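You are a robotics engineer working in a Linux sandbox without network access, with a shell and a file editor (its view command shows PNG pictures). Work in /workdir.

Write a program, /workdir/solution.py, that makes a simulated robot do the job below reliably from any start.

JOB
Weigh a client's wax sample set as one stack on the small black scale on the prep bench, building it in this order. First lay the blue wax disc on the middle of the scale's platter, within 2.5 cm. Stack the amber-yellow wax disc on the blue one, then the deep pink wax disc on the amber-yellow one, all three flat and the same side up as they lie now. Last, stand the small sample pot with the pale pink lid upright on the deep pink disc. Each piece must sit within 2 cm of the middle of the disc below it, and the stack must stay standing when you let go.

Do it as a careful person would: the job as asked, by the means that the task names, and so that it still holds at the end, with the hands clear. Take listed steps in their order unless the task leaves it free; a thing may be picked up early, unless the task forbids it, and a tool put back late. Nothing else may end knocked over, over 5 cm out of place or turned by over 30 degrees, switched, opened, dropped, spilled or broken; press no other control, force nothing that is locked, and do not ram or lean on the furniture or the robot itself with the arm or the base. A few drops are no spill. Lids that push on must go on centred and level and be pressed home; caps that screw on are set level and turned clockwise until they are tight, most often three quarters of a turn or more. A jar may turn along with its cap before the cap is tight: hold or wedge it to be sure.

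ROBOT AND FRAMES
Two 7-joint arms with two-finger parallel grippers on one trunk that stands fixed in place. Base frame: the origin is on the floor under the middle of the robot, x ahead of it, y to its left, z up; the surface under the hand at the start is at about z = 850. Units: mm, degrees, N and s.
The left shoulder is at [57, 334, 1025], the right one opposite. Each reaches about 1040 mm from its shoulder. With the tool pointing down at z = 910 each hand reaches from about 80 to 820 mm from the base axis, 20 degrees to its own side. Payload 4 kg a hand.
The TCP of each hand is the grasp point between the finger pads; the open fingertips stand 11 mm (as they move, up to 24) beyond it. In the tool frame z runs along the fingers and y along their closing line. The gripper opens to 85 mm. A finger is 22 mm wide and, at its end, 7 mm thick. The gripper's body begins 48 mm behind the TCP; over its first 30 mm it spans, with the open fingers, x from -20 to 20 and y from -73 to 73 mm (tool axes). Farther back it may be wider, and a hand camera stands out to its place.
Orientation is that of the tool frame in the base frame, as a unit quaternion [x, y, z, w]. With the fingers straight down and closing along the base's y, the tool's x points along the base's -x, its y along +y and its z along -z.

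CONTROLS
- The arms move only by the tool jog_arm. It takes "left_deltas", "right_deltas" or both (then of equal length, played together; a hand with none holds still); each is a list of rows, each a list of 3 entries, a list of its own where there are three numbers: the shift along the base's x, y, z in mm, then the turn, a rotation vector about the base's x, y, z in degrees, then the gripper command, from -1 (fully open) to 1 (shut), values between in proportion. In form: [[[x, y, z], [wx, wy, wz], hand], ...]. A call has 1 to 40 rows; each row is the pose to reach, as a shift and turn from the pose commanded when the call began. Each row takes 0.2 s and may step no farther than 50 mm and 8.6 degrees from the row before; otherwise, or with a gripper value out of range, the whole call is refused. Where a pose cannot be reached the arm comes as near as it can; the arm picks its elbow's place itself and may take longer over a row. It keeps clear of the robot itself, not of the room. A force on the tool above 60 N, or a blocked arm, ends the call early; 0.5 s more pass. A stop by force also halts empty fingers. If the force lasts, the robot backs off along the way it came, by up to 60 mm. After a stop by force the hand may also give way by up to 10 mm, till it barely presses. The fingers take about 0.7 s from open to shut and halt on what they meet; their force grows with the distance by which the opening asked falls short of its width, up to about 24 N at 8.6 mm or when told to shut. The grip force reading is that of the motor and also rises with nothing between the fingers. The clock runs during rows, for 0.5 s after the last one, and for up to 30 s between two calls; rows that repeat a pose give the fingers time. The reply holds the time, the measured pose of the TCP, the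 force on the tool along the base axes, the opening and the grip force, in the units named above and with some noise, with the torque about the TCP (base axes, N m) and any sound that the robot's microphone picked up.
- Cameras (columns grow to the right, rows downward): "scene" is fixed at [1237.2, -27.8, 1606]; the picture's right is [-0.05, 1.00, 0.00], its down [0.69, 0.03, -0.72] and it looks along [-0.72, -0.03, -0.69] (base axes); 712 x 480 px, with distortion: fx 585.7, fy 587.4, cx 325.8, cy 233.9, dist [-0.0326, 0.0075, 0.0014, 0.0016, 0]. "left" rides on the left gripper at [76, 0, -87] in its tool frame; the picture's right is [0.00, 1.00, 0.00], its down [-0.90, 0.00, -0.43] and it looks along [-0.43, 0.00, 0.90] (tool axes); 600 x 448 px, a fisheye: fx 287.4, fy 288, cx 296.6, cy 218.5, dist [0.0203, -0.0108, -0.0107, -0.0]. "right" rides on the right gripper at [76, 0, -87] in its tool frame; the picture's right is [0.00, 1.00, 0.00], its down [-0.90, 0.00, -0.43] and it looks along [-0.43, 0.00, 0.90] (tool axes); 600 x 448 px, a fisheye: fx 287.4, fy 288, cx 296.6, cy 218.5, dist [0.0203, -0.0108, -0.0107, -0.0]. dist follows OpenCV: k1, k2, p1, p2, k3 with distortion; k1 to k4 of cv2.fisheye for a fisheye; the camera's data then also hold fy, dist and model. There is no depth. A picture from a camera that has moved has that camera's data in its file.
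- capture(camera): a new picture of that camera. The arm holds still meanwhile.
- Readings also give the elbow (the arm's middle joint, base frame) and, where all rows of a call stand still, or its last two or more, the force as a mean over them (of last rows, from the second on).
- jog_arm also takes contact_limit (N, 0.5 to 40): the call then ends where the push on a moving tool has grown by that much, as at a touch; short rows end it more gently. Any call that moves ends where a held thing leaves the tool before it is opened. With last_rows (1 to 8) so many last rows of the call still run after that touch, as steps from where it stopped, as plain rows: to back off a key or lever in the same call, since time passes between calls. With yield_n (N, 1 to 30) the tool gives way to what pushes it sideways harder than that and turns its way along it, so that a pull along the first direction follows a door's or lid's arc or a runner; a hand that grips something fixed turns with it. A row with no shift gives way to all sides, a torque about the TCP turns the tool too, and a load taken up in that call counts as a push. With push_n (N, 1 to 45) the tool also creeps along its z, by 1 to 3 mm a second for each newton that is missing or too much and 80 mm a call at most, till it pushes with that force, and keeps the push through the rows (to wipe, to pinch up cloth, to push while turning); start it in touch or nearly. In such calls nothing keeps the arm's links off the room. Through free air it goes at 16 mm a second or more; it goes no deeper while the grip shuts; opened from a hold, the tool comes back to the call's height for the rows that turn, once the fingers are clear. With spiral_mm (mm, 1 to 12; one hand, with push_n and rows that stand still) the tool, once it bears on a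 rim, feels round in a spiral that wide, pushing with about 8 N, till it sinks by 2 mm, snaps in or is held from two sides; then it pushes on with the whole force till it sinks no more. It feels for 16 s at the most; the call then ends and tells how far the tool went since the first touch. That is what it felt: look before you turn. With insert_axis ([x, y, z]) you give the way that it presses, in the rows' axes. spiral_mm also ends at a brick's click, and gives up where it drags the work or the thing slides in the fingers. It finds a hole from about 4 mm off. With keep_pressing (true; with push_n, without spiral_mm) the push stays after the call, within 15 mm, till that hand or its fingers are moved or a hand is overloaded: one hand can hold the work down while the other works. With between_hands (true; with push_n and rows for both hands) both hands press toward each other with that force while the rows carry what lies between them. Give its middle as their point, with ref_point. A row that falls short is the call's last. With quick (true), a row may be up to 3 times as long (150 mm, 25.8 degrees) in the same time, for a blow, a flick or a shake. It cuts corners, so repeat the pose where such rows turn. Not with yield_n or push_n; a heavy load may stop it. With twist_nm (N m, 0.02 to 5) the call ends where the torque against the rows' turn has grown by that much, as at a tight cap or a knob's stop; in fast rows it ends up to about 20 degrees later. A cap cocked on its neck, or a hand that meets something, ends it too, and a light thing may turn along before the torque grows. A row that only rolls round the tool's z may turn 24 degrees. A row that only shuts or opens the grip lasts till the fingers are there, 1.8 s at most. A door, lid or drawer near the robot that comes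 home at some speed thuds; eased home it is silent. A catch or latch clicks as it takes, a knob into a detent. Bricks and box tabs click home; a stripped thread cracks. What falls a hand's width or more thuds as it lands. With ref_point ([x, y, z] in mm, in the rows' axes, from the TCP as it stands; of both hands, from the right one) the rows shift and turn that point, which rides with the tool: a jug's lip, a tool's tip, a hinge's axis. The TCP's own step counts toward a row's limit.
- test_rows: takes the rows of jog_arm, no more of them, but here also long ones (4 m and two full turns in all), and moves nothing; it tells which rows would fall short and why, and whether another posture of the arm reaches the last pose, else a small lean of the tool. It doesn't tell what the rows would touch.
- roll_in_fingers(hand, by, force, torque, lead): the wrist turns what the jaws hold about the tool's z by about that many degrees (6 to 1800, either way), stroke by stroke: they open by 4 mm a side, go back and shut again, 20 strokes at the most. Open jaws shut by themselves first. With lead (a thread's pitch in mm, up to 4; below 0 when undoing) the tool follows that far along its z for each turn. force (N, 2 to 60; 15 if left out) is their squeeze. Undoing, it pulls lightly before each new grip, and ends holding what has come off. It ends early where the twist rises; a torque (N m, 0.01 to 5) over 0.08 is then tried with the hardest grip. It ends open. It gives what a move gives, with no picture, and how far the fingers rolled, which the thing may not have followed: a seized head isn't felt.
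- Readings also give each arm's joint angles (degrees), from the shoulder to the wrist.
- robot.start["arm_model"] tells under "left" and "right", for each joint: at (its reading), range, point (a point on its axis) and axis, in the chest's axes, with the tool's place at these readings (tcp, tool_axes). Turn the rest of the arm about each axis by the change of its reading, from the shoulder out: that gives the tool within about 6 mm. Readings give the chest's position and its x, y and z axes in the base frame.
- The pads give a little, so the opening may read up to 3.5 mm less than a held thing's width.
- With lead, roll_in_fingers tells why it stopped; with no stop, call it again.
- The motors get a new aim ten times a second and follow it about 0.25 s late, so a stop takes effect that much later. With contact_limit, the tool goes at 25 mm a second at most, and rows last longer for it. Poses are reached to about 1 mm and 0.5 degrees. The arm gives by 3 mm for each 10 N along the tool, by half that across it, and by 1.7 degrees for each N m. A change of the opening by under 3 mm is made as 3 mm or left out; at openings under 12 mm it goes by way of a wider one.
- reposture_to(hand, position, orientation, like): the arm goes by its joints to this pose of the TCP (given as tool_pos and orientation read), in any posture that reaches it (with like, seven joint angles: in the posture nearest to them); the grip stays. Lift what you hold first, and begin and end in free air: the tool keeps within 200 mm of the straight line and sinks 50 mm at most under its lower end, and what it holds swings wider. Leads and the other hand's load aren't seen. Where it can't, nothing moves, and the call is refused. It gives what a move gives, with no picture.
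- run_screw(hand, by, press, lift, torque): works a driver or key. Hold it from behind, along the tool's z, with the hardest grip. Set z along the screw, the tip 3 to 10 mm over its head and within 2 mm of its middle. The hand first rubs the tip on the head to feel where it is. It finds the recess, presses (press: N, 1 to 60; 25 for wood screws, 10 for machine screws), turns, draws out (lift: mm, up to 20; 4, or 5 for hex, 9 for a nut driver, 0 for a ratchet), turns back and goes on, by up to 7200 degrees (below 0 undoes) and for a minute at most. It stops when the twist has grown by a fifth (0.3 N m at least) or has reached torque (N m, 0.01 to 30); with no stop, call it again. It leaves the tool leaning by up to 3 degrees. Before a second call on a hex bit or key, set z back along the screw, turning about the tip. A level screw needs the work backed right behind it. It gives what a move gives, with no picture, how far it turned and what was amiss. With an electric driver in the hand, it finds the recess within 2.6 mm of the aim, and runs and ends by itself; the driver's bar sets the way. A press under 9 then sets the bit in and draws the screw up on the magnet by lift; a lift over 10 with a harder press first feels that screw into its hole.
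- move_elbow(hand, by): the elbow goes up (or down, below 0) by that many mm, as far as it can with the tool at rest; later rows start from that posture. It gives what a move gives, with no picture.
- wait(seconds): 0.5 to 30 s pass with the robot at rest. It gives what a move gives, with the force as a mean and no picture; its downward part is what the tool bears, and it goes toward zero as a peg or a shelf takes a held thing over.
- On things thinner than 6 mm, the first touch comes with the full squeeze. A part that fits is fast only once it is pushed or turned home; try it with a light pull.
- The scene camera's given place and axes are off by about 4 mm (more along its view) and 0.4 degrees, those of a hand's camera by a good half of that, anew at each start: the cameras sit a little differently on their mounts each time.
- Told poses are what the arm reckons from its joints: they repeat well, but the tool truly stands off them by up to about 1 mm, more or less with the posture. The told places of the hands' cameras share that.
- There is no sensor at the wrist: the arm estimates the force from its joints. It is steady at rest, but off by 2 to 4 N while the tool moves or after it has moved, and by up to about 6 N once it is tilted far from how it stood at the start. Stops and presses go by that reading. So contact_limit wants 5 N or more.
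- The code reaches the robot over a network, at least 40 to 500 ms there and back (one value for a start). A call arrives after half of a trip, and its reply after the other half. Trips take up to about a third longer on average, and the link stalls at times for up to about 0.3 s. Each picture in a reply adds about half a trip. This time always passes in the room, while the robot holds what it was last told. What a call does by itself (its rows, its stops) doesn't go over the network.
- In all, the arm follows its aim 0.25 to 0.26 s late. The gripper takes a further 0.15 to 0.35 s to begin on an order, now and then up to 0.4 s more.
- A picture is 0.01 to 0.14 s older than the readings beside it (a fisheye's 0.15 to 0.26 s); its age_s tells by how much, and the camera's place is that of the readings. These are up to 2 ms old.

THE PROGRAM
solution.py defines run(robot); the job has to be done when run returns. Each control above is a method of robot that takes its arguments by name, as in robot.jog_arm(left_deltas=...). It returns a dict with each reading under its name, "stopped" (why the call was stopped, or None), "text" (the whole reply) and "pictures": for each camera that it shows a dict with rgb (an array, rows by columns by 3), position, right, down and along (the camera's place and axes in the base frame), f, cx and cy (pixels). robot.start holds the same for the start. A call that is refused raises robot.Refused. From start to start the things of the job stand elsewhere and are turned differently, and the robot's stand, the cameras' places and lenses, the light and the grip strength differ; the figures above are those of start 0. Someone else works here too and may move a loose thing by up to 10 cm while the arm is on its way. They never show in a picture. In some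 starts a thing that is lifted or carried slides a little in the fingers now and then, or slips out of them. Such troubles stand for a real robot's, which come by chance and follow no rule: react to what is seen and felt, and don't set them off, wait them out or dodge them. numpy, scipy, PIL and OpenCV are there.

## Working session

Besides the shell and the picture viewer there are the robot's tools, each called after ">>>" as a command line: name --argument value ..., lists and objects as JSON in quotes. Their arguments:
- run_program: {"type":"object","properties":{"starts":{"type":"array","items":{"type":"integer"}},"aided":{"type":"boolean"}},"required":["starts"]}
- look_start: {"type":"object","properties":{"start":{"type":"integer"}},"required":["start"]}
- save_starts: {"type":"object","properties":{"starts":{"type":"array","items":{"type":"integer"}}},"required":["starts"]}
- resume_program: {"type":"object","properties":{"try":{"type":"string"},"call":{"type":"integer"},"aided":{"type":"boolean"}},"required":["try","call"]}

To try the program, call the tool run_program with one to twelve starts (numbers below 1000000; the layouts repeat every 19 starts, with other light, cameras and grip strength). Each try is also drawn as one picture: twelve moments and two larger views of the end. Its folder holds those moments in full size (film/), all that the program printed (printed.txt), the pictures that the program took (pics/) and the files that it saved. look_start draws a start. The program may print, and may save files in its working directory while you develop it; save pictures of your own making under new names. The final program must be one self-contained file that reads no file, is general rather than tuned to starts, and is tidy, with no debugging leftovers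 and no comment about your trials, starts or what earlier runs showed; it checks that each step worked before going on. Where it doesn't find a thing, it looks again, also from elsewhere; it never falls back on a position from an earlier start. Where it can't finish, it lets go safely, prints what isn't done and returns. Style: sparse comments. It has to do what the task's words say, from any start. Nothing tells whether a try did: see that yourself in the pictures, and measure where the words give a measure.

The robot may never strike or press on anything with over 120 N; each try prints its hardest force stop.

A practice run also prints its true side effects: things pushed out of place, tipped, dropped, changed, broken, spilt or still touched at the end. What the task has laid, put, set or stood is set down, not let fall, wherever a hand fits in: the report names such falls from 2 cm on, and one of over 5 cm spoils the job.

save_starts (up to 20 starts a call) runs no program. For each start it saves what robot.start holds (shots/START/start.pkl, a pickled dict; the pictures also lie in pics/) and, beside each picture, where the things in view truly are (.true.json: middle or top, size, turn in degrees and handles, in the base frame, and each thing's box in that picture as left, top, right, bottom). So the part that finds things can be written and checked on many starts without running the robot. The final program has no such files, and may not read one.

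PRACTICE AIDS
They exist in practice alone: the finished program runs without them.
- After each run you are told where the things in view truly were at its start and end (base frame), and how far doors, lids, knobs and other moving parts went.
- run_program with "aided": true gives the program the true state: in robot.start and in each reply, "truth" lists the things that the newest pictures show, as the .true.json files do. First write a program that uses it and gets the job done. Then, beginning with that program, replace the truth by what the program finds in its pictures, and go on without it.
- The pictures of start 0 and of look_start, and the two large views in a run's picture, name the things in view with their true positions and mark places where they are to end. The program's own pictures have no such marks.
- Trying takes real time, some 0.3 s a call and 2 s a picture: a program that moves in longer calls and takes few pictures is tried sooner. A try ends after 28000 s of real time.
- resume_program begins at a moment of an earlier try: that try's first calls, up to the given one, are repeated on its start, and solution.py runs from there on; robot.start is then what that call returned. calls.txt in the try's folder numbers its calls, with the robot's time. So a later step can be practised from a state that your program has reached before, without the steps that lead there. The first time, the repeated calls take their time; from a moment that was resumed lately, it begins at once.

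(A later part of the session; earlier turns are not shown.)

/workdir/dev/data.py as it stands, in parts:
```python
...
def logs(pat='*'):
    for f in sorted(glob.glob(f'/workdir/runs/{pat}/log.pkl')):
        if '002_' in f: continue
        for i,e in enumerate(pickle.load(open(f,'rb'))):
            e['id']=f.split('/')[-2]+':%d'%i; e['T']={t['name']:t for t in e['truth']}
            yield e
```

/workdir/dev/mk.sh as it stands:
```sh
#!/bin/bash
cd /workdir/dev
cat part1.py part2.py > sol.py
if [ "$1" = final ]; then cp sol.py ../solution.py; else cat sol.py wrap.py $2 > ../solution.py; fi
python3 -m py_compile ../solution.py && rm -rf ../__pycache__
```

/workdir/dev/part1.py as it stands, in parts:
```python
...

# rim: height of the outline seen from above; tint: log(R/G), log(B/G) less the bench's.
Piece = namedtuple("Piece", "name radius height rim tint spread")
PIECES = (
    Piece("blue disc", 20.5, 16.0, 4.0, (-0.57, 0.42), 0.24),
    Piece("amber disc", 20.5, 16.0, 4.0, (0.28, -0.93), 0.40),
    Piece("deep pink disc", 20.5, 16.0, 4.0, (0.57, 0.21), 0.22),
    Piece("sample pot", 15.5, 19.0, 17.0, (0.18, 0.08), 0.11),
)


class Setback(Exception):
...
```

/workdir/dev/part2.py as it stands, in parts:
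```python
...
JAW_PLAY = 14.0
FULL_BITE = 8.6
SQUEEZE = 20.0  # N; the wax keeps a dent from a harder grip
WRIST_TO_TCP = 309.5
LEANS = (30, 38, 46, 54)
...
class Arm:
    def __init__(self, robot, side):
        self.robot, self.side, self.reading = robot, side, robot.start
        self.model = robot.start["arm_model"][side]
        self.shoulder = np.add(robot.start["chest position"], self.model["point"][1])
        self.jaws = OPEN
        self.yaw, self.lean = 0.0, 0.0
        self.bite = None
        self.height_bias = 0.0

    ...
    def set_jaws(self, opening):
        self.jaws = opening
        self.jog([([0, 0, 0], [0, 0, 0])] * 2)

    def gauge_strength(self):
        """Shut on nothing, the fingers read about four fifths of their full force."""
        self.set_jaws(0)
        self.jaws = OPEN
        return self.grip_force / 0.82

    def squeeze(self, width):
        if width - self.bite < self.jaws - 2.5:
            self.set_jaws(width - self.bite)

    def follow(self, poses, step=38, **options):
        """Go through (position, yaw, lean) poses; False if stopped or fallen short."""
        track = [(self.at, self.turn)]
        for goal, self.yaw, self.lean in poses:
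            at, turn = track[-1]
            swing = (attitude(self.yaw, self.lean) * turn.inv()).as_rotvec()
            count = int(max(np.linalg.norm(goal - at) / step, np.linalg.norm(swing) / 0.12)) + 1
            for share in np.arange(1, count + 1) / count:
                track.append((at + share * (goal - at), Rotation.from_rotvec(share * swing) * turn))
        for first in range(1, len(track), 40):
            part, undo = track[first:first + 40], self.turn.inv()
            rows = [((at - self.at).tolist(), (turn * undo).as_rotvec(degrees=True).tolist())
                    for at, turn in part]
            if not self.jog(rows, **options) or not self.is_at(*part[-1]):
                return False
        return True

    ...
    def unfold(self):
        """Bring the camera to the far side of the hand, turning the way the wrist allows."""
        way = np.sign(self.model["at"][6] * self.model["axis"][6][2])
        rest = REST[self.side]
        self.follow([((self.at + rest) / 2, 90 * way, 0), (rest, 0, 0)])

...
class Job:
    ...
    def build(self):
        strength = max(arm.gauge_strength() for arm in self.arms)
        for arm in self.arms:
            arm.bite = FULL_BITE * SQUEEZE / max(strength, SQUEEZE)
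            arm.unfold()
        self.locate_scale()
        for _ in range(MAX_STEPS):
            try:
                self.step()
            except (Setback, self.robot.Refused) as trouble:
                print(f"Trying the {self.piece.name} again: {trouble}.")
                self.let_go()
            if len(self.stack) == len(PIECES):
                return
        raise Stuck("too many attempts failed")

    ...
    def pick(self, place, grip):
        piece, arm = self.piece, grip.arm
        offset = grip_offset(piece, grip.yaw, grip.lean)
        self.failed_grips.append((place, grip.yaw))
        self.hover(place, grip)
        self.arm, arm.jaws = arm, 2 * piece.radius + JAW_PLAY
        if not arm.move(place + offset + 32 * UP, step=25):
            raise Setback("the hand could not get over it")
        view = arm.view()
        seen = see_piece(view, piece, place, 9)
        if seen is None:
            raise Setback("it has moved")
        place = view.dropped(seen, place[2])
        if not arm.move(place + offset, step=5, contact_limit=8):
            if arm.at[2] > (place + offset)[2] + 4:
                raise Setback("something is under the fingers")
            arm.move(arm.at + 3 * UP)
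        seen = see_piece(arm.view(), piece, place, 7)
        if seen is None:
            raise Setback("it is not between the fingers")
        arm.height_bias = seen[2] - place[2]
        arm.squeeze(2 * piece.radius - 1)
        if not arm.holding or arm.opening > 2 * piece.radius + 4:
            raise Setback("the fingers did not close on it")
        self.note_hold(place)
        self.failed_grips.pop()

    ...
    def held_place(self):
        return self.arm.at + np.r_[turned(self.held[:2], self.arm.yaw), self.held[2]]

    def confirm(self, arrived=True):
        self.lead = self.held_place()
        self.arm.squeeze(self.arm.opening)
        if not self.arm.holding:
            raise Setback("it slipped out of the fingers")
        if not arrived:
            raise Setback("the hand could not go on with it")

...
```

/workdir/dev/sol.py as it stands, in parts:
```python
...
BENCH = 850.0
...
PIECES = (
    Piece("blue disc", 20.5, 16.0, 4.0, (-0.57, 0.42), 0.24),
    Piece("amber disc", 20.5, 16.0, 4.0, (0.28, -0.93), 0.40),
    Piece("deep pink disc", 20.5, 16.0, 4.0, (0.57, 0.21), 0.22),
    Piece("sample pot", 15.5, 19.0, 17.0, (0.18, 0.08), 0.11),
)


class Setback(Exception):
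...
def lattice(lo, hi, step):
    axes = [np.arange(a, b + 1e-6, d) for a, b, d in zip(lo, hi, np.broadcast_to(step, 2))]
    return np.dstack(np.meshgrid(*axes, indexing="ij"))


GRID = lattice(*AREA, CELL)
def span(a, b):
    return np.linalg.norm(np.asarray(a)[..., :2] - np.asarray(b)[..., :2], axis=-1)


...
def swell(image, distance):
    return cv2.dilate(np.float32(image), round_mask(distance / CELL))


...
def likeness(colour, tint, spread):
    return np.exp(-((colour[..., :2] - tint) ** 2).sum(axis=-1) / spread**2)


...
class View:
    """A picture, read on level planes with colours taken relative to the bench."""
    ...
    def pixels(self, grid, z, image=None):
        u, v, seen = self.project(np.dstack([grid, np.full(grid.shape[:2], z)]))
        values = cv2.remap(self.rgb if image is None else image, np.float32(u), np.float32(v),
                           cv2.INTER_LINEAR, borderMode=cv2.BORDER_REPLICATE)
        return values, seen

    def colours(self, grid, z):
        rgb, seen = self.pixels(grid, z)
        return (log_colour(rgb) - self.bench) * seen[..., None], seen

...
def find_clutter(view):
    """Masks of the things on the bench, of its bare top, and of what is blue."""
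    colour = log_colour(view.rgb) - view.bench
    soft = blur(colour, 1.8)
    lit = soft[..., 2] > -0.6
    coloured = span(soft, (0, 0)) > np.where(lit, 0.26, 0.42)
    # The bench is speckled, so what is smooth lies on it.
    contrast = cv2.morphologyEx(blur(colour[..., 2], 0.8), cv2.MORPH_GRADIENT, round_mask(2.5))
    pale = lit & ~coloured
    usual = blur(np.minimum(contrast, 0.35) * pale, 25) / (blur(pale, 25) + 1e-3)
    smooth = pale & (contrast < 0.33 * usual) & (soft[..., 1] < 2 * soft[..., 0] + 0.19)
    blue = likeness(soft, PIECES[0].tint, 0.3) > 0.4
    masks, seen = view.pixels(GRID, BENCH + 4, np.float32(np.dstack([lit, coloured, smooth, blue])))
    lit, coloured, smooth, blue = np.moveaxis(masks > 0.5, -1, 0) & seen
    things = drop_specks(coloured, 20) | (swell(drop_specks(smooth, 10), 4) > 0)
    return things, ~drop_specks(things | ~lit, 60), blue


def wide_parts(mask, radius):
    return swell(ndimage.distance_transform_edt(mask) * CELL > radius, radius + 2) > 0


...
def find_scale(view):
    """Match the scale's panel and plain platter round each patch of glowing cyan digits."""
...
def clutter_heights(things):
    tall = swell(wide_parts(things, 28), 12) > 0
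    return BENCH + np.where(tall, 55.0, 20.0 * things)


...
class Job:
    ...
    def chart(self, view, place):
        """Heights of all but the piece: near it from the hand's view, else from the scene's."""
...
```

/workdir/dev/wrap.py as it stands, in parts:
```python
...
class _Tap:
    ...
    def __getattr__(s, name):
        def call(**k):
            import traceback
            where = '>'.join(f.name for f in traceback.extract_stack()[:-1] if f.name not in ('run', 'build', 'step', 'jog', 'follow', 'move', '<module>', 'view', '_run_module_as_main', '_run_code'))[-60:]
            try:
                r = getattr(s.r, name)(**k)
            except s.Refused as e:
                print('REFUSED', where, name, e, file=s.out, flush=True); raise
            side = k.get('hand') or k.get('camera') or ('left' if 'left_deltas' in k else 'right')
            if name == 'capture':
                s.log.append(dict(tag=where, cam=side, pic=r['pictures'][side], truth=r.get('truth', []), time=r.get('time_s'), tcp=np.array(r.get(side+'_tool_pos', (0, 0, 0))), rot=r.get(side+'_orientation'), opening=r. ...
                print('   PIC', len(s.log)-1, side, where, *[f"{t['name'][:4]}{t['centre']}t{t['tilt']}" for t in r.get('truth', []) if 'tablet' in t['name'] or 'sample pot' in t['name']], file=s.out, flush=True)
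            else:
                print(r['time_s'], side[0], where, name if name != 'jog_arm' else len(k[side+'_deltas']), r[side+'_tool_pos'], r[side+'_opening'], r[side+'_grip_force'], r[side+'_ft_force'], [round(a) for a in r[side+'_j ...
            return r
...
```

>>> run_program --starts '[16,11]' --aided true

```text
start 16: the program ran to its end; ended at 862 s after 408 calls; force stops 0; side effects: none; picture: runs/016_start16/film.png
truly, at the start (base frame, mm): azulene wax tablet middle [521.0, 143.0, 858.0], turned 134.0 degrees; bench scale pan top [810.0, -170.0, 883.0], turned -90.0 degrees; honey wax tablet middle [658.0, 227.0, 858.0], turned 122.0 degrees; rose wax tablet middle [608.0, 410.0, 858.0], turned -124.0 degrees; sample pot of cream middle [853.0, -36.0, 859.0], turned 171.0 degrees; bench cloth middle [537.0, -98.0, 853.0], its own corners [[647.0, -191.0, 853.0], [632.0, 6.0, 854.0], [434.0, -8.0, 853.0], [449.0, -205.0, 853.0]], 100% lying open; bench scale tare button middle [724.0, -216.0, 875.0], slid to -0.0 (shut 0.0, open 3.0); bench scale middle [793.0, -170.0, 861.0], turned -90.0 degrees; bench scale platter middle [812.0, -170.0, 881.0], slid to 0.4 (shut 0.0, open 6.0); prep bench end stack top drawer middle [617.0, -39.0, 698.0], slid to 0.0 (shut 0.0, open 343.0); gel spatula middle [740.0, 130.0, 855.0], turned 94.0 degrees
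truly, at the end (base frame, mm): azulene wax tablet middle [587.0, -123.0, 863.0], turned 174.0 degrees; bench scale pan top [810.0, -170.0, 883.0], turned -90.0 degrees; honey wax tablet middle [658.0, 227.0, 858.0], turned 122.0 degrees; rose wax tablet middle [608.0, 410.0, 858.0], turned -124.0 degrees; sample pot of cream middle [853.0, -36.0, 859.0], turned 171.0 degrees; bench cloth middle [537.0, -98.0, 853.0], its own corners [[647.0, -191.0, 853.0], [632.0, 6.0, 854.0], [434.0, -8.0, 853.0], [449.0, -205.0, 853.0]], 100% lying open; bench scale tare button middle [724.0, -216.0, 875.0], slid to -0.0 (shut 0.0, open 3.0); bench scale middle [793.0, -170.0, 861.0], turned -90.0 degrees; bench scale platter middle [812.0, -170.0, 881.0], slid to 0.4 (shut 0.0, open 6.0); prep bench end stack top drawer middle [617.0, -39.0, 698.0], slid to 0.0 (shut 0.0, open 343.0); gel spatula middle [740.0, 130.0, 855.0], turned 94.0 degrees; clay brush middle [815.0, 120.0, 856.0], turned 87.0 degrees; compress cloth middle [739.0, -446.0, 818.0], its own corners [[682.0, -576.0, 815.0], [686.0, -575.0, 821.0], [690.0, -317.0, 821.0], [685.0, -317.0, 815.0]], 51% lying open; vial of black lash tint middle [950.0, -40.0, 883.0], turned -110.0 degrees
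truly, parts that move: bench scale tare button slides from 0 (shut) to 3 (open) mm: -0 at the start, -0 to -0 on the way, -0 at the end; bench scale platter slides from 0 (shut) to 6 (open) mm: 0.4 at the start, 0.4 to 0.4 on the way, 0.4 at the end; prep bench end stack top drawer slides from 0 (shut) to 343 (open) mm: 0 at the start, 0 to 0 on the way, 0 at the end; cordless firming wand power switch turns from -7 (shut) to 7 (open) degrees: -7 at the start, -7 to -7 on the way, -7 at the end; prep bench second-row stack top drawer slides from 0 (shut) to 343 (open) mm: -0 at the start, -0 to -0 on the way, -0 at the end; prep bench end stack second drawer slides from 0 (shut) to 343 (open) mm: 0 at the start, 0 to 0 on the way, 0 at the end
4.2 [39.7, 39.7, 39.7, 39.7] 1.3
7.0 [40.0] OUT it slipped out of the fingers
14.0 [40.3, 40.3, 40.3, 39.7] 3.0
4.2 [38.7, 38.7] OUT it slipped out of the fingers
7.0 [40.8, 39.7, 39.7, 39.7] 6.3
14.0 [40.0, 40.0, 37.6] 3.7
4.2 [39.7, 39.7, 39.7, 39.7] 2.2
7.0 [39.7, 39.7, 39.7, 39.7] 1.6
14.0 [39.7] OUT it slipped out of the fingers
4.2 [40.3, 40.0, 40.0, 40.0] 2.4
7.0 [39.2, 39.2, 39.2, 39.2] 2.5
14.0 [40.3, 40.3, 40.3, 40.3] 1.1
4.2 [39.2] OUT the hand could not go on with it
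7.0 [40.0, 40.0, 38.7, 38.7] 4.3
14.0 [40.3, 40.3, 40.3, 40.3] 1.8
4.2 [39.7, 39.7] OUT it slipped out of the fingers
7.0 [39.7, 38.7, 38.7, 36.8] 0.9
14.0 [40.3] OUT it slipped out of the fingers
4.2 [39.7] OUT it slipped out of the fingers
7.0 [39.2] OUT it slipped out of the fingers
14.0 [39.2, 39.2, 39.2, 39.2] 3.9
4.2 [40.3, 40.3, 40.3, 40.3] 1.4
7.0 [39.7, 39.7, 36.8] 4.2
14.0 [39.2, 33.9] 8.9
4.2 [40.3, 40.3, 40.3, 40.3] 1.6
7.0 [39.2, 36.8] 3.1
14.0 [40.0] OUT it slipped out of the fingers

start 11: the program ran to its end; ended at 901 s after 439 calls; force stops 0; side effects: none; picture: runs/016_start11/film.png
truly, at the start (base frame, mm): azulene wax tablet middle [547.0, 235.0, 858.0], turned 27.0 degrees; bench scale pan top [810.0, -220.0, 883.0], turned -90.0 degrees; honey wax tablet middle [674.0, -23.0, 858.0], turned 92.0 degrees; rose wax tablet middle [514.0, 139.0, 858.0], turned -124.0 degrees; sample pot of cream middle [641.0, 208.0, 859.0], turned 152.0 degrees; bench cloth middle [537.0, -148.0, 853.0], its own corners [[647.0, -241.0, 853.0], [632.0, -44.0, 854.0], [434.0, -58.0, 853.0], [449.0, -255.0, 853.0]], 100% lying open; bench scale tare button middle [724.0, -266.0, 875.0], slid to -0.0 (shut 0.0, open 3.0); gel spatula middle [740.0, 80.0, 855.0], turned 94.0 degrees; open tub of contact gel middle [760.0, 290.0, 875.0], turned -90.0 degrees
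truly, at the end (base frame, mm): azulene wax tablet middle [520.0, 61.0, 858.0], turned 51.0 degrees; bench scale pan top [810.0, -220.0, 883.0], turned -90.0 degrees; honey wax tablet middle [674.0, -23.0, 858.0], turned 92.0 degrees; rose wax tablet middle [472.0, 81.0, 858.0], turned -123.0 degrees; sample pot of cream middle [641.0, 208.0, 859.0], turned 152.0 degrees; bench cloth middle [571.0, -137.0, 853.0], its own corners [[680.0, -228.0, 853.0], [662.0, -36.0, 867.0], [470.0, -47.0, 853.0], [483.0, -244.0, 853.0]], 100% lying open; gel spatula middle [740.0, 80.0, 855.0], turned 94.0 degrees; clay brush middle [815.0, 70.0, 856.0], turned 87.0 degrees; bench scale tare button middle [724.0, -266.0, 875.0], slid to -0.0 (shut 0.0, open 3.0); open tub of contact gel middle [760.0, 290.0, 875.0], turned -90.0 degrees; bench scale middle [793.0, -220.0, 861.0], turned -90.0 degrees; bench scale platter middle [812.0, -220.0, 881.0], slid to 0.4 (shut 0.0, open 6.0)
truly, parts that move: bench scale tare button slides from 0 (shut) to 3 (open) mm: -0 at the start, -0 to -0 on the way, -0 at the end; bench scale platter slides from 0 (shut) to 6 (open) mm: 0.4 at the start, 0.4 to 0.4 on the way, 0.4 at the end; cordless firming wand power switch turns from -7 (shut) to 7 (open) degrees: -7 at the start, -7 to -7 on the way, -7 at the end; label printer print button slides from 0 (shut) to 3 (open) mm: -0 at the start, -0 to -0 on the way, -0 at the end; prep bench second-row stack top drawer slides from 0 (shut) to 343 (open) mm: -0 at the start, -0 to -0 on the way, -0 at the end; prep bench end stack top drawer slides from 0 (shut) to 343 (open) mm: 0 at the start, 0 to 0 on the way, 0 at the end; prep bench second-row stack second drawer slides from 0 (shut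) to 343 (open) mm: 0 at the start, 0 to 0 on the way, 0 at the end; prep bench end stack second drawer slides from 0 (shut) to 343 (open) mm: 0 at the start, 0 to 0 on the way, 0 at the end
4.2 [40.1] OUT it slipped out of the fingers
7.0 [40.1, 40.1, 40.1, 40.1] 0.7
14.0 [41.1, 41.1, 41.1, 41.1] 2.0
4.2 [40.5, 40.5, 40.5, 40.5] 0.6
7.0 [41.1, 41.1, 41.1, 41.1] 3.2
14.0 [39.4, 39.4, 39.4, 36.7] 10.8
4.2 [41.1, 39.1, 39.1, 37.7] 5.9
7.0 [40.5, 40.5, 39.4, 39.4] 2.8
14.0 [40.8, 40.8, 40.8, 40.8] -2.0
4.2 [40.1] OUT it slipped out of the fingers
7.0 [40.1] OUT it slipped out of the fingers
14.0 [85.3, 85.3] OUT it slipped out of the fingers
4.2 [40.1, 40.1, 40.1, 40.1] 1.5
7.0 [40.8, 40.8, 40.8, 36.0] 8.7
14.0 [39.4, 39.4, 39.4, 39.4] 1.5
4.2 [40.8, 40.8, 40.8, 40.8] 1.1
7.0 [39.4, 39.4, 39.4, 39.4] 1.8
14.0 [41.1, 41.1, 41.1, 41.1] 2.2
4.2 [39.1, 39.1, 39.1, 39.1] 1.6
7.0 [41.1, 41.1, 41.1, 41.1] 1.6
14.0 [39.4, 39.4, 39.4, 39.4] 1.4
4.2 [41.1, 41.1, 41.1, 41.1] 0.9
7.0 [39.4, 39.4, 39.4, 39.4] 0.6
14.0 [41.1] OUT it slipped out of the fingers
4.2 [41.1, 41.1, 41.1, 41.1] 1.6
7.0 [39.4, 39.4, 39.4, 36.4] 6.3
14.0 [40.8, 40.8, 40.1, 40.1] 4.1
```

```bash
cd /workdir/runs && grep -n "PIC" 016_start11/trace.txt | awk '{k=$0; sub(/.*rose/,"",k); sub(/t.*/,"",k); if (k!=p) print; p=k}' | cut -c1-200; echo; grep -n -E "^[0-9.]+ l " 016_start11/trace.txt | cut -c1-220; echo; grep -n -E "short|blocked|REFUSED|sound" 016_start11/trace.txt 016_start16/trace.txt | cut -c1-330
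```

```text
3:   PIC 0 scene _run>locate_scale>overviews>survey azul[547.0, 235.0, 858.0]t0 hone[674.0, -23.0, 858.0]t0 rose[514.0, 139.0, 858.0]t0 samp[641.0, 208.0, 859.0]t0
22:   PIC 7 right _run>locate_piece>look azul[552.0, 218.0, 858.0]t0 hone[674.0, -23.0, 858.0]t0 rose[479.0, 81.0, 858.0]t0 samp[641.0, 208.0, 859.0]t0
57:   PIC 16 right _run>locate_piece>look azul[521.0, 61.0, 858.0]t0 hone[674.0, -23.0, 858.0]t0 rose[474.0, 81.0, 858.0]t0 samp[641.0, 208.0, 859.0]t0
125:   PIC 32 right _run>locate_piece>look azul[523.0, 62.0, 858.0]t0 hone[674.0, -23.0, 858.0]t0 rose[473.0, 81.0, 858.0]t0 samp[641.0, 208.0, 859.0]t0
266:   PIC 67 right _run>locate_piece>look azul[521.0, 62.0, 858.0]t0 hone[674.0, -23.0, 858.0]t0 rose[472.0, 81.0, 858.0]t0 samp[641.0, 208.0, 859.0]t0

1:6.2 l _run>unfold 28 [329.7, 560.4, 1149.6] 85.3 0.1 [1.0, 0.0, 1.3] [-33, 6, 9, 82, -1, 93, 42]  
188:375.8 l _run>pick>hover>travel 15 [534.6, 71.8, 982.0] 85.3 0.0 [1.6, 0.4, -2.0] [-2, 28, -22, 93, -22, 48, 75]  
189:377.3 l _run>pick 4 [546.4, 13.7, 907.2] 55.1 0.0 [1.4, 1.0, -1.0] [6, 37, -21, 94, -21, 36, 72]  
191:379.4 l _run>pick 7 [548.0, 12.4, 876.9] 55.1 0.0 [0.9, -0.1, 0.2] [6, 40, -22, 95, -21, 33, 74]  
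193:381.1 l _run>pick>squeeze>set_jaws 2 [547.6, 11.7, 877.4] 40.1 17.8 [1.0, 0.3, -0.9] [6, 40, -22, 94, -21, 33, 74]  
194:383.9 l _run>carry 11 [598.1, -126.9, 948.0] 40.1 18.1 [0.8, 0.0, -1.9] [46, 39, 10, 76, -12, 35, 9]  
195:388.0 l _run>carry 14 [515.4, 61.0, 913.6] 36.4 0.0 [2.0, 0.5, -2.3] [35, 22, 6, 115, -14, 13, 14]  
196:389.3 l _run>carry>confirm>squeeze>set_jaws 2 [515.3, 61.0, 913.7] 32.0 0.0 [1.8, 0.6, -2.3] [35, 22, 6, 115, -14, 13, 14]  
197:390.9 l _run>let_go>release>set_jaws 2 [515.3, 61.0, 913.7] 55.1 0.0 [1.9, 0.8, -2.4] [35, 22, 6, 115, -14, 13, 14]  
198:392.8 l _run>let_go>release>withdraw 7 [463.7, 92.0, 1018.3] 55.1 0.0 [2.3, 1.0, -1.1] [45, 5, 16, 115, -5, 30, 6]  
199:396.3 l _run>locate_piece>look>hover>rest>travel 14 [330.0, 560.3, 1150.6] 85.3 0.0 [1.7, -1.5, -1.0] [9, 7, 58, 83, -6, 94, 48]  
```

```bash
cd /workdir/runs && python3 - <<'EOF'
import pickle, numpy as np
for d in ('016_start11','016_start16'):
    L = pickle.load(open(d+'/log.pkl','rb'))
    last=None
    for i,e in enumerate(L):
        for t in e['truth']:
            if t['name']=='bench cloth':
                c = t['centre']
                if last is None or np.abs(np.array(c)-last).max()>1.5:
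                    print(d,i,e['time'],e['tag'],c,[ (u['centre'],u['tilt']) for u in e['truth'] if 'azul' in u['name']])
                    last=np.array(c)
EOF
```

```text
016_start11 0 None _run>locate_scale>overviews>survey [537.0, -148.0, 853.0] [([547.0, 235.0, 858.0], 0)]
016_start11 15 None _run>check_hold [544.0, -146.0, 853.0] [([521.0, 61.0, 890.0], 0)]
016_start11 23 None _run>check_hold [550.0, -144.0, 853.0] [([521.0, 61.0, 890.0], 1)]
016_start11 31 None _run>check_hold [556.0, -142.0, 853.0] [([523.0, 62.0, 885.0], 4)]
016_start11 39 None _run>check_hold [562.0, -141.0, 853.0] [([521.0, 60.0, 890.0], 1)]
016_start11 66 None _run>check_hold [565.0, -140.0, 853.0] [([521.0, 61.0, 892.0], 0)]
016_start11 82 None _run>check_hold [567.0, -139.0, 853.0] [([522.0, 62.0, 892.0], 0)]
016_start11 98 None _run>locate_piece>look [569.0, -138.0, 853.0] [([598.0, -117.0, 863.0], 0)]
016_start11 101 None _run>check_hold [570.0, -136.0, 853.0] [([521.0, 60.0, 892.0], 0)]
016_start16 1 None _run>locate_scale>look [537.0, -98.0, 853.0] [([521.0, 143.0, 858.0], 0)]
```

```bash
cd /workdir/runs && grep -n -B6 -A8 "let_go>set_down" 016_start16/trace.txt | cut -c1-250 | head -30; grep -n "left the tool" 016_start16/trace.txt 016_start11/trace.txt | cut -c1-140
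```

```text
196-   PIC 56 right _run>pick azul[520.0, 60.0, 858.0]t0 hone[658.0, 227.0, 858.0]t0 rose[608.0, 410.0, 858.0]t0 samp[853.0, -36.0, 859.0]t0
197-424.8 r _run>pick 7 [518.3, 55.0, 876.2] 54.7 0.2 [0.2, 0.5, 0.2] [32, 34, -11, 104, 25, 14, -22]  
198-   PIC 57 right _run>pick azul[520.0, 60.0, 858.0]t0 hone[658.0, 227.0, 858.0]t0 rose[608.0, 410.0, 858.0]t0 samp[853.0, -36.0, 859.0]t0
199-427.2 r _run>pick>squeeze>set_jaws 2 [518.3, 55.2, 876.9] 39.2 20.4 [-0.1, 0.4, 0.3] [32, 34, -11, 104, 25, 14, -22]  
200-429.2 r _run>carry 13 [547.2, -13.8, 911.8] 36.5 2.4 [-0.5, 2.1, 2.2] [23, 29, -14, 105, 22, 18, -19] stopped in row 7 (right hand): the held thing left the tool; the commanded pose is now the 
201-430.9 r _run>carry>confirm>squeeze>set_jaws 2 [547.2, -13.6, 911.8] 36.5 21.9 [-0.9, 2.4, 2.1] [23, 29, -14, 105, 22, 18, -19]  
202:438.9 r _run>let_go>set_down 40 [547.9, -13.1, 884.3] 36.5 22.0 [0.6, 1.5, 1.4] [38, 31, 2, 107, 23, 13, -34] stopped in row 35 (right hand): the force on the tool changed by as much as was asked; the 
203:440.9 r _run>let_go>set_down 16 [547.5, -13.6, 884.3] 36.5 22.0 [0.8, 1.0, 2.2] [38, 31, 2, 107, 23, 14, -34] stopped in row 5 (right hand): the force on the tool changed by as much as was asked; the  
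204:442.0 r _run>let_go>set_down 1 [546.9, -13.7, 885.1] 36.5 22.6 [0.4, 1.4, 2.3] [41, 31, 5, 106, 22, 16, -37]  
205:443.9 r _run>let_go>set_down>release>set_jaws 2 [547.0, -13.6, 885.4] 55.2 0.2 [0.2, 1.2, 1.3] [41, 31, 5, 106, 22, 16, -37]  
206:446.2 r _run>let_go>set_down>release>withdraw 7 [490.7, -34.8, 990.2] 55.2 0.1 [1.3, 2.2, -1.2] [40, 15, 0, 108, 19, 30, -33]  
207-447.6 r _run>locate_piece>look>hover>travel 2 [497.8, -46.6, 985.4] 85.1 0.1 [-0.1, -0.3, 0.2] [18, 16, -18, 109, 13, 26, -11]  
208-   PIC 58 right _run>locate_piece>look azul[554.0, -11.0, 863.0]t1 hone[658.0, 227.0, 858.0]t0 rose[608.0, 410.0, 858.0]t0 samp[853.0, -36.0, 859.0]t0
209-450.1 r _run>pick 4 [553.4, -12.7, 911.8] 55.2 0.1 [-1.1, -0.2, 1.7] [24, 29, -12, 104, 18, 18, -16]  
210-   PIC 59 right _run>pick azul[554.0, -11.0, 863.0]t1 hone[658.0, 227.0, 858.0]t0 rose[608.0, 410.0, 858.0]t0 samp[853.0, -36.0, 859.0]t0
211-453.1 r _run>pick 7 [551.7, -15.7, 880.7] 55.2 0.1 [-1.2, 0.8, 0.6] [25, 32, -9, 106, 20, 12, -16]  
212-   PIC 60 right _run>pick azul[554.0, -11.0, 863.0]t1 hone[658.0, 227.0, 858.0]t0 rose[608.0, 410.0, 858.0]t0 samp[853.0, -36.0, 859.0]t0
213-456.0 r _run>pick>squeeze>set_jaws 2 [551.8, -15.6, 881.2] 40.0 40.9 [-1.2, 1.0, 0.8] [25, 32, -10, 106, 20, 13, -16]  
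214-459.5 r _run>carry 9 [595.4, -131.2, 912.5] 40.0 41.5 [1.1, 0.4, 0.6] [12, 28, -10, 107, 16, 16, -14]  
016_start16/trace.txt:32:77.7 r _run>carry 13 [578.9, -87.9, 905.1] 28.8 0.1 [0.9, -1.2, 0.7] [18, 28, -9, 107, 16, 16, -14] stopped in row 
016_start16/trace.txt:63:141.3 r _run>carry 12 [523.5, 44.5, 905.0] 36.0 0.1 [1.2, 0.9, 0.7] [30, 31, -13, 102, 23, 18, -20] stopped in row 
016_start16/trace.txt:138:302.0 r _run>carry 13 [575.6, -83.1, 904.5] 26.4 0.0 [2.0, 0.5, 0.5] [18, 28, -10, 107, 18, 15, -16] stopped in ro
016_start16/trace.txt:200:429.2 r _run>carry 13 [547.2, -13.8, 911.8] 36.5 2.4 [-0.5, 2.1, 2.2] [23, 29, -14, 105, 22, 18, -19] stopped in r
016_start16/trace.txt:274:594.0 r _run>carry 13 [564.4, -53.2, 904.2] 26.4 0.1 [-0.1, 0.5, 0.0] [28, 29, -4, 106, 26, 17, -34] stopped in ro
016_start16/trace.txt:289:617.0 r _run>carry 11 [516.9, 57.9, 905.5] 36.0 1.5 [-0.8, 0.5, -0.7] [29, 32, -16, 102, 25, 18, -22] stopped in r
016_start16/trace.txt:301:637.3 r _run>carry 12 [534.4, 21.2, 912.8] 32.8 0.1 [2.5, -0.2, 0.0] [58, 36, 13, 90, 27, 43, -80] stopped in row 
016_start16/trace.txt:405:855.0 r _run>carry 13 [575.5, -78.1, 905.7] 26.4 0.1 [1.3, 0.4, 0.0] [33, 28, 4, 107, 21, 17, -33] stopped in row 
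016_start11/trace.txt:17:34.6 r _run>carry 23 [554.0, 159.9, 913.1] 35.4 0.0 [-3.0, 2.9, 0.7] [32, 42, -21, 81, 28, 30, -20] stopped in row 
016_start11/trace.txt:165:345.4 r _run>carry 15 [536.7, 12.4, 924.2] 34.7 0.0 [-0.7, 0.4, 1.4] [57, 30, 20, 101, 9, 24, -36] stopped in row 
016_start11/trace.txt:179:361.5 r _run>carry 14 [550.2, -19.2, 948.2] 33.3 0.1 [-1.2, 0.7, 2.8] [40, 25, 6, 102, 7, 24, -17] stopped in row 
016_start11/trace.txt:387:797.5 r _run>carry 16 [587.6, -111.6, 947.6] 26.5 0.1 [-0.5, 0.5, 2.0] [17, 24, -7, 104, 8, 22, -6] stopped in row
```

```bash
cd /workdir/dev && cat > t6.py <<'EOF'
import sys, pickle, numpy as np, cv2
from sol import *
import sol
def show(run, idxs, out):
    L = pickle.load(open(f'/workdir/runs/{run}/log.pkl','rb'))
    tiles=[]
    for i in idxs:
        e = L[i]
        sc = [x for x in L[:i] if x['cam']=='scene'][-1]
        job = Job.__new__(Job)
        job.scene = View(sc['pic'])
        job.things, job.bare, blue = find_clutter(job.scene)
        job.cloth = ndimage.binary_fill_holes(blue & (swell(wide_parts(blue, 60), 26) > 0))
        job.scale = find_scale(View(L[1]['pic'])); job.stack=[]
        v = View(e['pic'])
        t = [t for t in e['truth'] if 'azul' in t['name']][0]
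        place = np.array(t['centre'])-[0,0,8]
        job.chart(v, place)
        rgb,_ = v.pixels(GRID, BENCH)
        h = np.clip((job.heights-BENCH)*4,0,255)
        th,_,bl = find_clutter(v)
        im = np.hstack([rgb, np.dstack([h]*3), np.dstack([th,job.cloth,bl])*255.])[:260]
        tiles.append(im[::-1])
    cv2.imwrite(out, np.uint8(np.vstack(tiles))[...,::-1])
if __name__=='__main__':
    show(sys.argv[1], [int(a) for a in sys.argv[2:]], '/workdir/dev/o.png')
EOF
grep -n "PIC" /workdir/runs/016_start11/trace.txt | awk -F: '$1>155 && $1<192' | cut -c1-100
```

```text
158:   PIC 40 right _run>locate_piece>look azul[521.0, 60.0, 858.0]t0 hone[674.0, -23.0, 858.0]t0 ro
161:   PIC 41 right _run>pick azul[521.0, 60.0, 858.0]t0 hone[674.0, -23.0, 858.0]t0 rose[473.0, 81.
163:   PIC 42 right _run>pick azul[521.0, 60.0, 858.0]t0 hone[674.0, -23.0, 858.0]t0 rose[473.0, 81.
170:   PIC 43 right _run>locate_piece>look azul[528.0, 49.0, 858.0]t0 hone[674.0, -23.0, 858.0]t0 ro
172:   PIC 44 right _run>locate_piece>look azul[528.0, 49.0, 858.0]t0 hone[674.0, -23.0, 858.0]t0 ro
175:   PIC 45 right _run>pick azul[528.0, 49.0, 858.0]t0 hone[674.0, -23.0, 858.0]t0 rose[473.0, 81.
177:   PIC 46 right _run>pick azul[528.0, 49.0, 858.0]t0 hone[674.0, -23.0, 858.0]t0 rose[473.0, 81.
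184:   PIC 47 right _run>locate_piece>look azul[547.0, 8.0, 858.0]t0 hone[674.0, -23.0, 858.0]t0 ros
186:   PIC 48 right _run>locate_piece>look azul[547.0, 8.0, 858.0]t0 hone[674.0, -23.0, 858.0]t0 ros
190:   PIC 49 left _run>pick azul[547.0, 8.0, 858.0]t0 hone[674.0, -23.0, 858.0]t0 rose[473.0, 81.0,
```

```bash
cd /workdir/dev && python3 t6.py 016_start11 40 44 48
```

```text
(no output)
```

View /workdir/dev/o.png

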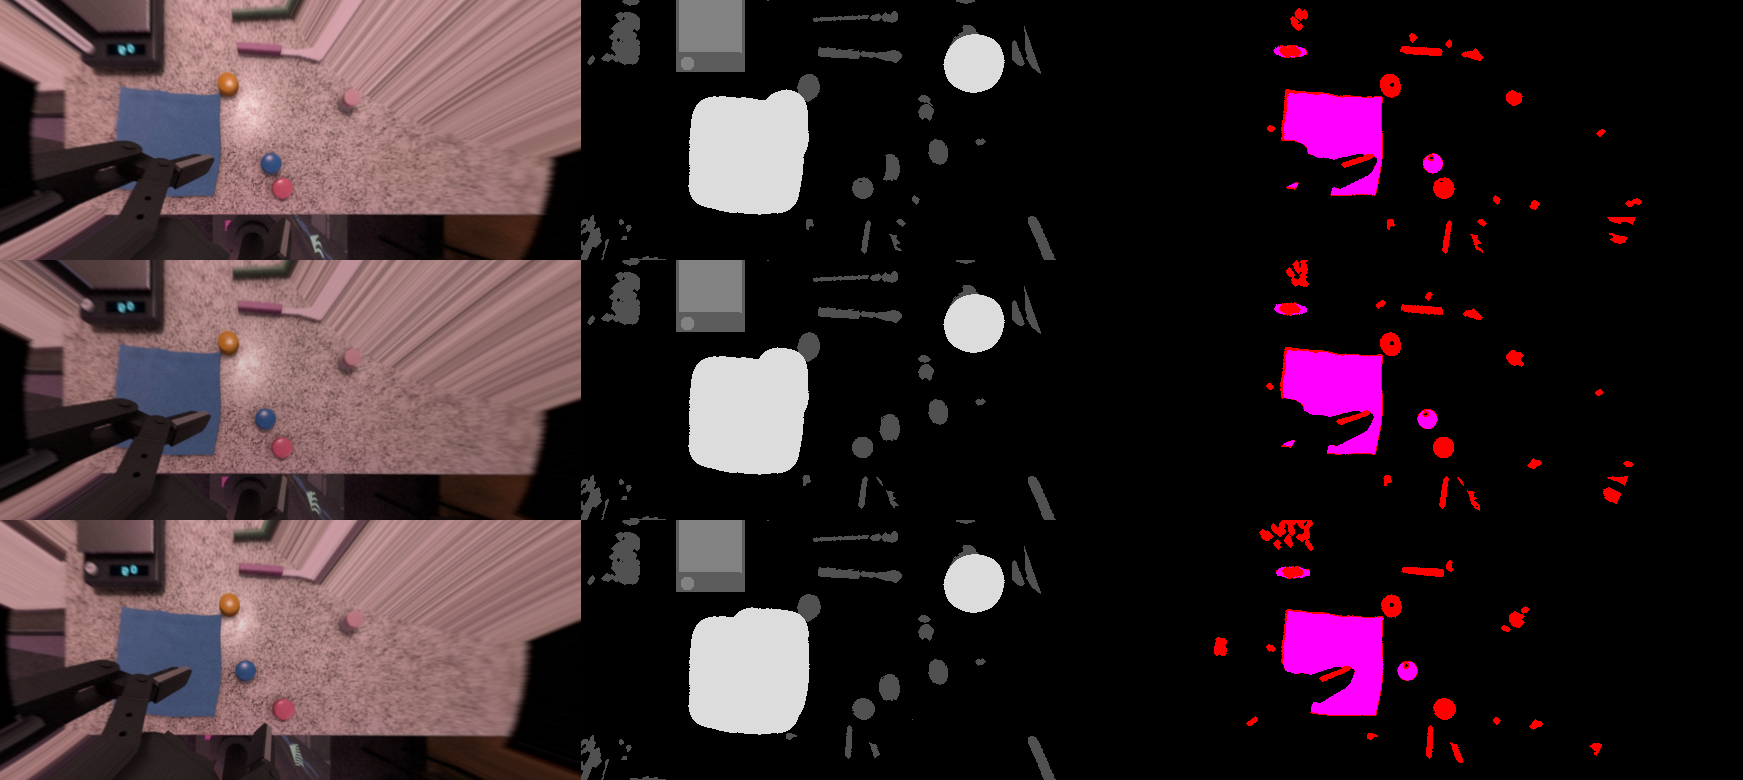

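```bash
cd /workdir/dev && cat data.py | head -40; cat > t7.py <<'EOF'
import sys, pickle, glob, json, numpy as np
from sol import *
rows=[]
for s in range(59):
    st = pickle.load(open(f'/workdir/shots/{s}/start.pkl','rb'))
    tr = json.load(open(glob.glob(f'/workdir/shots/{s}/pics/*scene*.true.json')[0]))
    things = tr if isinstance(tr, list) else tr.get('things', tr)
    c = [t for t in things if t['name']=='bench cloth']
    if not c: print(s,'no cloth'); continue
    v = View(st['pictures']['scene'])
    g = lattice(np.array(c[0]['centre'][:2])-80, np.array(c[0]['centre'][:2])+80, 4)
    col,_ = v.colours(g, 854)
    col = col.reshape(-1,3)
    sel = col[(col[:,0]<-0.15)&(col[:,1]>0.1)]
    rows.append((s,*np.median(sel,axis=0).round(2), round(len(sel)/len(col),2), round(float(np.median(likeness(sel,PIECES[0].tint,0.3))),2)))
for r in sorted(rows,key=lambda r:r[-1])[:14]: print(*r)
print(np.array(rows).min(0), np.array(rows).max(0))
EOF
python3 t7.py
```

```text
import pickle,json,glob,numpy as np,os
NAMES={'blue':'azulene wax tablet','amber':'honey wax tablet','pink':'rose wax tablet','pot':'sample pot of cream'}
def starts(rng=None):
    for s in sorted(int(x) for x in os.listdir('/workdir/shots')):
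        if rng is not None and s not in rng: continue
        d=pickle.load(open(f'/workdir/shots/{s}/start.pkl','rb')); T={}
        for c in ['scene','left','right']:
            for t in json.load(open(f'/workdir/shots/{s}/pics/000_{c}.true.json'))['things']: T.setdefault(t['name'],t)
        yield s,d,T
def logs(pat='*'):
    for f in sorted(glob.glob(f'/workdir/runs/{pat}/log.pkl')):
        if '002_' in f: continue
        for i,e in enumerate(pickle.load(open(f,'rb'))):
            e['id']=f.split('/')[-2]+':%d'%i; e['T']={t['name']:t for t in e['truth']}
            yield e
29 -0.25 0.28 -0.37 1.0 0.26
24 -0.27 0.27 -0.4 1.0 0.3
54 -0.28 0.28 -0.4 1.0 0.3
37 -0.29 0.28 -0.4 1.0 0.34
42 -0.29 0.28 -0.43 1.0 0.34
20 -0.3 0.29 -0.39 1.0 0.37
22 -0.3 0.3 -0.45 1.0 0.37
11 -0.31 0.28 -0.41 1.0 0.38
53 -0.31 0.29 -0.4 1.0 0.39
45 -0.32 0.29 -0.42 1.0 0.41
58 -0.32 0.29 -0.4 1.0 0.41
6 -0.32 0.3 -0.42 1.0 0.43
33 -0.32 0.3 -0.46 1.0 0.43
15 -0.33 0.29 -0.38 1.0 0.44
[ 0.         -0.40000001  0.27000001 -0.47999999  1.          0.26      ] [58.         -0.25        0.33000001 -0.34999999  1.          0.66      ]
```

```bash
cd /workdir/dev && python3 - <<'EOF'
s = open('part1.py').read()
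s = s.replace('''    blue = likeness(soft, PIECES[0].tint, 0.3) > 0.4
''','''    blue = span(soft, CLOTH_TINT) < 0.26
''')
s = s.replace('''(0.18, 0.08), 0.11),
)
''','''(0.18, 0.08), 0.11),
)
CLOTH_TINT = (-0.40, 0.33)
''')
open('part1.py','w').write(s)
EOF
./mk.sh dev; cat > t8.py <<'EOF'
import numpy as np
from sol import *
import data
R=[]
for e in data.logs('01[45]*'):
    if 'bench cloth' not in e['T']: continue
    if e['cam']!='scene' and not e['tag'].endswith('look'): continue
    c=np.array(e['T']['bench cloth']['centre'][:2])
    v=View(e['pic'])
    g = lattice(c-80, c+80, 4)
    col,seen = v.colours(g, 854)
    col = col.reshape(-1,3)
    sel = col[(col[:,0]<-0.15)&(col[:,1]>0.1)&(col[:,2]>-1)]
    if len(sel)<200: continue
    m=np.median(sel,axis=0)
    if e['cam']=='scene':
        th,bare,blue=find_clutter(v)
        cloth = ndimage.binary_fill_holes(blue & (swell(wide_parts(blue, 60), 26) > 0))
        rest = (clutter_heights(th&~cloth)>BENCH+40)&(span(GRID,c)<150)
        print(e['id'], m.round(2), cloth.sum()*4, rest.sum()) if rest.sum() or not 36000<cloth.sum()*4<46000 else None
    else: R.append(m)
R=np.array(R); print(len(R), R.min(0), R.max(0), span(R,CLOTH_TINT).max())
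EOF
python3 t8.py
```

```text
126 [-0.41449046  0.27977347 -0.6837082 ] [-0.2894435   0.32431912 -0.33486652] 0.12043782795387711
```

```bash
cd /workdir/dev && python3 - <<'EOF'
s = open('part1.py').read()
s = s.replace('''# rim: height of the outline seen from above; tint: log(R/G), log(B/G) less the bench's.
Piece = namedtuple("Piece", "name radius height rim tint spread")
PIECES = (
    Piece("blue disc", 20.5, 16.0, 4.0, (-0.57, 0.42), 0.24),
    Piece("amber disc", 20.5, 16.0, 4.0, (0.28, -0.93), 0.40),
    Piece("deep pink disc", 20.5, 16.0, 4.0, (0.57, 0.21), 0.22),
    Piece("sample pot", 15.5, 19.0, 17.0, (0.18, 0.08), 0.11),
)
CLOTH_TINT = (-0.40, 0.33)
''','''# rim: height of the outline seen from above; tint: log(R/G), log(B/G) less the bench's;
# bears: the hardest grip, in N, that leaves no dent.
Piece = namedtuple("Piece", "name radius height rim tint spread bears")
PIECES = (
    Piece("blue disc", 20.5, 16.0, 4.0, (-0.57, 0.42), 0.24, np.inf),
    Piece("amber disc", 20.5, 16.0, 4.0, (0.28, -0.93), 0.40, np.inf),
    Piece("deep pink disc", 20.5, 16.0, 4.0, (0.57, 0.21), 0.22, 22.0),
    Piece("sample pot", 15.5, 19.0, 17.0, (0.18, 0.08), 0.11, np.inf),
)
CLOTH_TINT = (-0.36, 0.31)
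''').replace("span(soft, CLOTH_TINT) < 0.26","span(soft, CLOTH_TINT) < 0.24")
open('part1.py','w').write(s)
s = open('part2.py').read()
s = s.replace('''FULL_BITE = 8.6
SQUEEZE = 20.0  # N; the wax keeps a dent from a harder grip
''','''FULL_BITE = 8.6
NARROWEST = 15.0
''')
s = s.replace('''        self.bite = None
''','''        self.full_grips = []
''')
a = s.index('    def gauge_strength'); b = s.index('    def follow(')
s = s[:a] + '''    def squeeze(self, width, force):
        """Ask for an opening so far under the width that the fingers press with that force."""
        strength = max(self.full_grips, default=45.0)
        opening = max(width - FULL_BITE * force / strength, NARROWEST)
        if opening < self.jaws - 2.5:
            self.set_jaws(opening)
        if self.holding and self.opening - self.jaws > FULL_BITE + 2:
            self.full_grips.append(self.grip_force)

''' + s[b:]
s = s.replace('''        strength = max(arm.gauge_strength() for arm in self.arms)
        for arm in self.arms:
            arm.bite = FULL_BITE * SQUEEZE / max(strength, SQUEEZE)
            arm.unfold()
''','''        for arm in self.arms:
            arm.unfold()
''')
s = s.replace('''        arm.squeeze(2 * piece.radius - 1)
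        if not arm.holding or arm.opening > 2 * piece.radius + 4:
''','''        arm.squeeze(2 * piece.radius - 1, piece.bears)
        arm.squeeze(arm.opening, piece.bears)
        if not arm.holding or not -6 < arm.opening - 2 * piece.radius < 4:
''')
s = s.replace("self.arm.squeeze(self.arm.opening)","self.arm.squeeze(self.arm.opening, self.piece.bears)")
open('part2.py','w').write(s)
EOF
cat > x_inject.py <<'EOF'

# (piece index, function tail, nth matching call for that piece, share of rows) by start
_PLANS = {
    0: [(0, 'put_on_stack>carry', 1, 0.55), (1, 'put_on_stack>carry', 1, 0.95), (2, 'put_on_stack', 0, 0.45), (3, 'put_on_stack>carry', 1, 0.95)],
    1: [(0, 'put_on_stack>carry', 1, 0.75), (1, 'put_on_stack', 0, 0.6), (3, 'put_on_stack', 0, 0.5)],
    2: [(1, 'put_on_stack', 0, 0.8), (2, 'put_on_stack', 0, 0.75)],
    3: [(2, 'put_on_stack>carry', 1, 0.65), (3, 'put_on_stack', 0, 0.8)],
    4: [(1, 'put_on_stack>carry', 1, 0.85), (3, 'put_on_stack>carry', 1, 0.7)],
    5: [(2, 'put_on_stack', 0, 0.6), (3, 'put_on_stack', 0, 0.7)],
}
_jog = Arm.jog
_count = {}
_job = []
_init = Job.__init__
def _new_init(self, robot):
    _init(self, robot); _job.append(self)
    key = int(abs(robot.start['left_tool_pos'][0]) * 10) 
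    self.plan = _PLANS[_PLAN_OF(robot)]
Job.__init__ = _new_init
def _PLAN_OF(robot):
    t = [t for t in robot.start['truth'] if 'azul' in t['name']][0]['centre']
    return {(728,-58):1,(521,75):3,(615,83):4,(666,191):0,(493,108):2,(589,55):5}[(int(t[0]),int(t[1]))]
def _new_jog(self, rows, **options):
    import traceback
    job = _job[0]
    where = '>'.join(f.name for f in traceback.extract_stack()[:-1] if f.name not in ('follow', 'move'))
    for piece, tail, nth, share in job.plan:
        if piece == len(job.stack) and where.endswith(tail):
            n = _count[piece, tail] = _count.get((piece, tail), -1) + 1
            if n == nth:
                k = int(share * len(rows)); f = share * len(rows) - k
                a = np.array(rows[k-1][0]) if k else np.zeros(3)
                _jog(self, rows[:k] + [((a + f * (np.array(rows[k][0]) - a)).tolist(), rows[k][1])])
                print('INJECT', piece, tail, (job.held_place() - job.goal).round())
                keep = self.jaws
                self.jaws = self.opening + 8
                _jog(self, [([0,0,0],[0,0,0])]*2)
                self.jaws = keep
                _jog(self, [([0,0,0],[0,0,0])]*2)
                return False
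    return _jog(self, rows, **options)
Arm.jog = _new_jog
EOF
sed -i "s/'jog', 'follow'/'jog', '_new_jog', '_run', 'follow'/" wrap.py
./mk.sh dev x_inject.py
```

```text
(no output)
```

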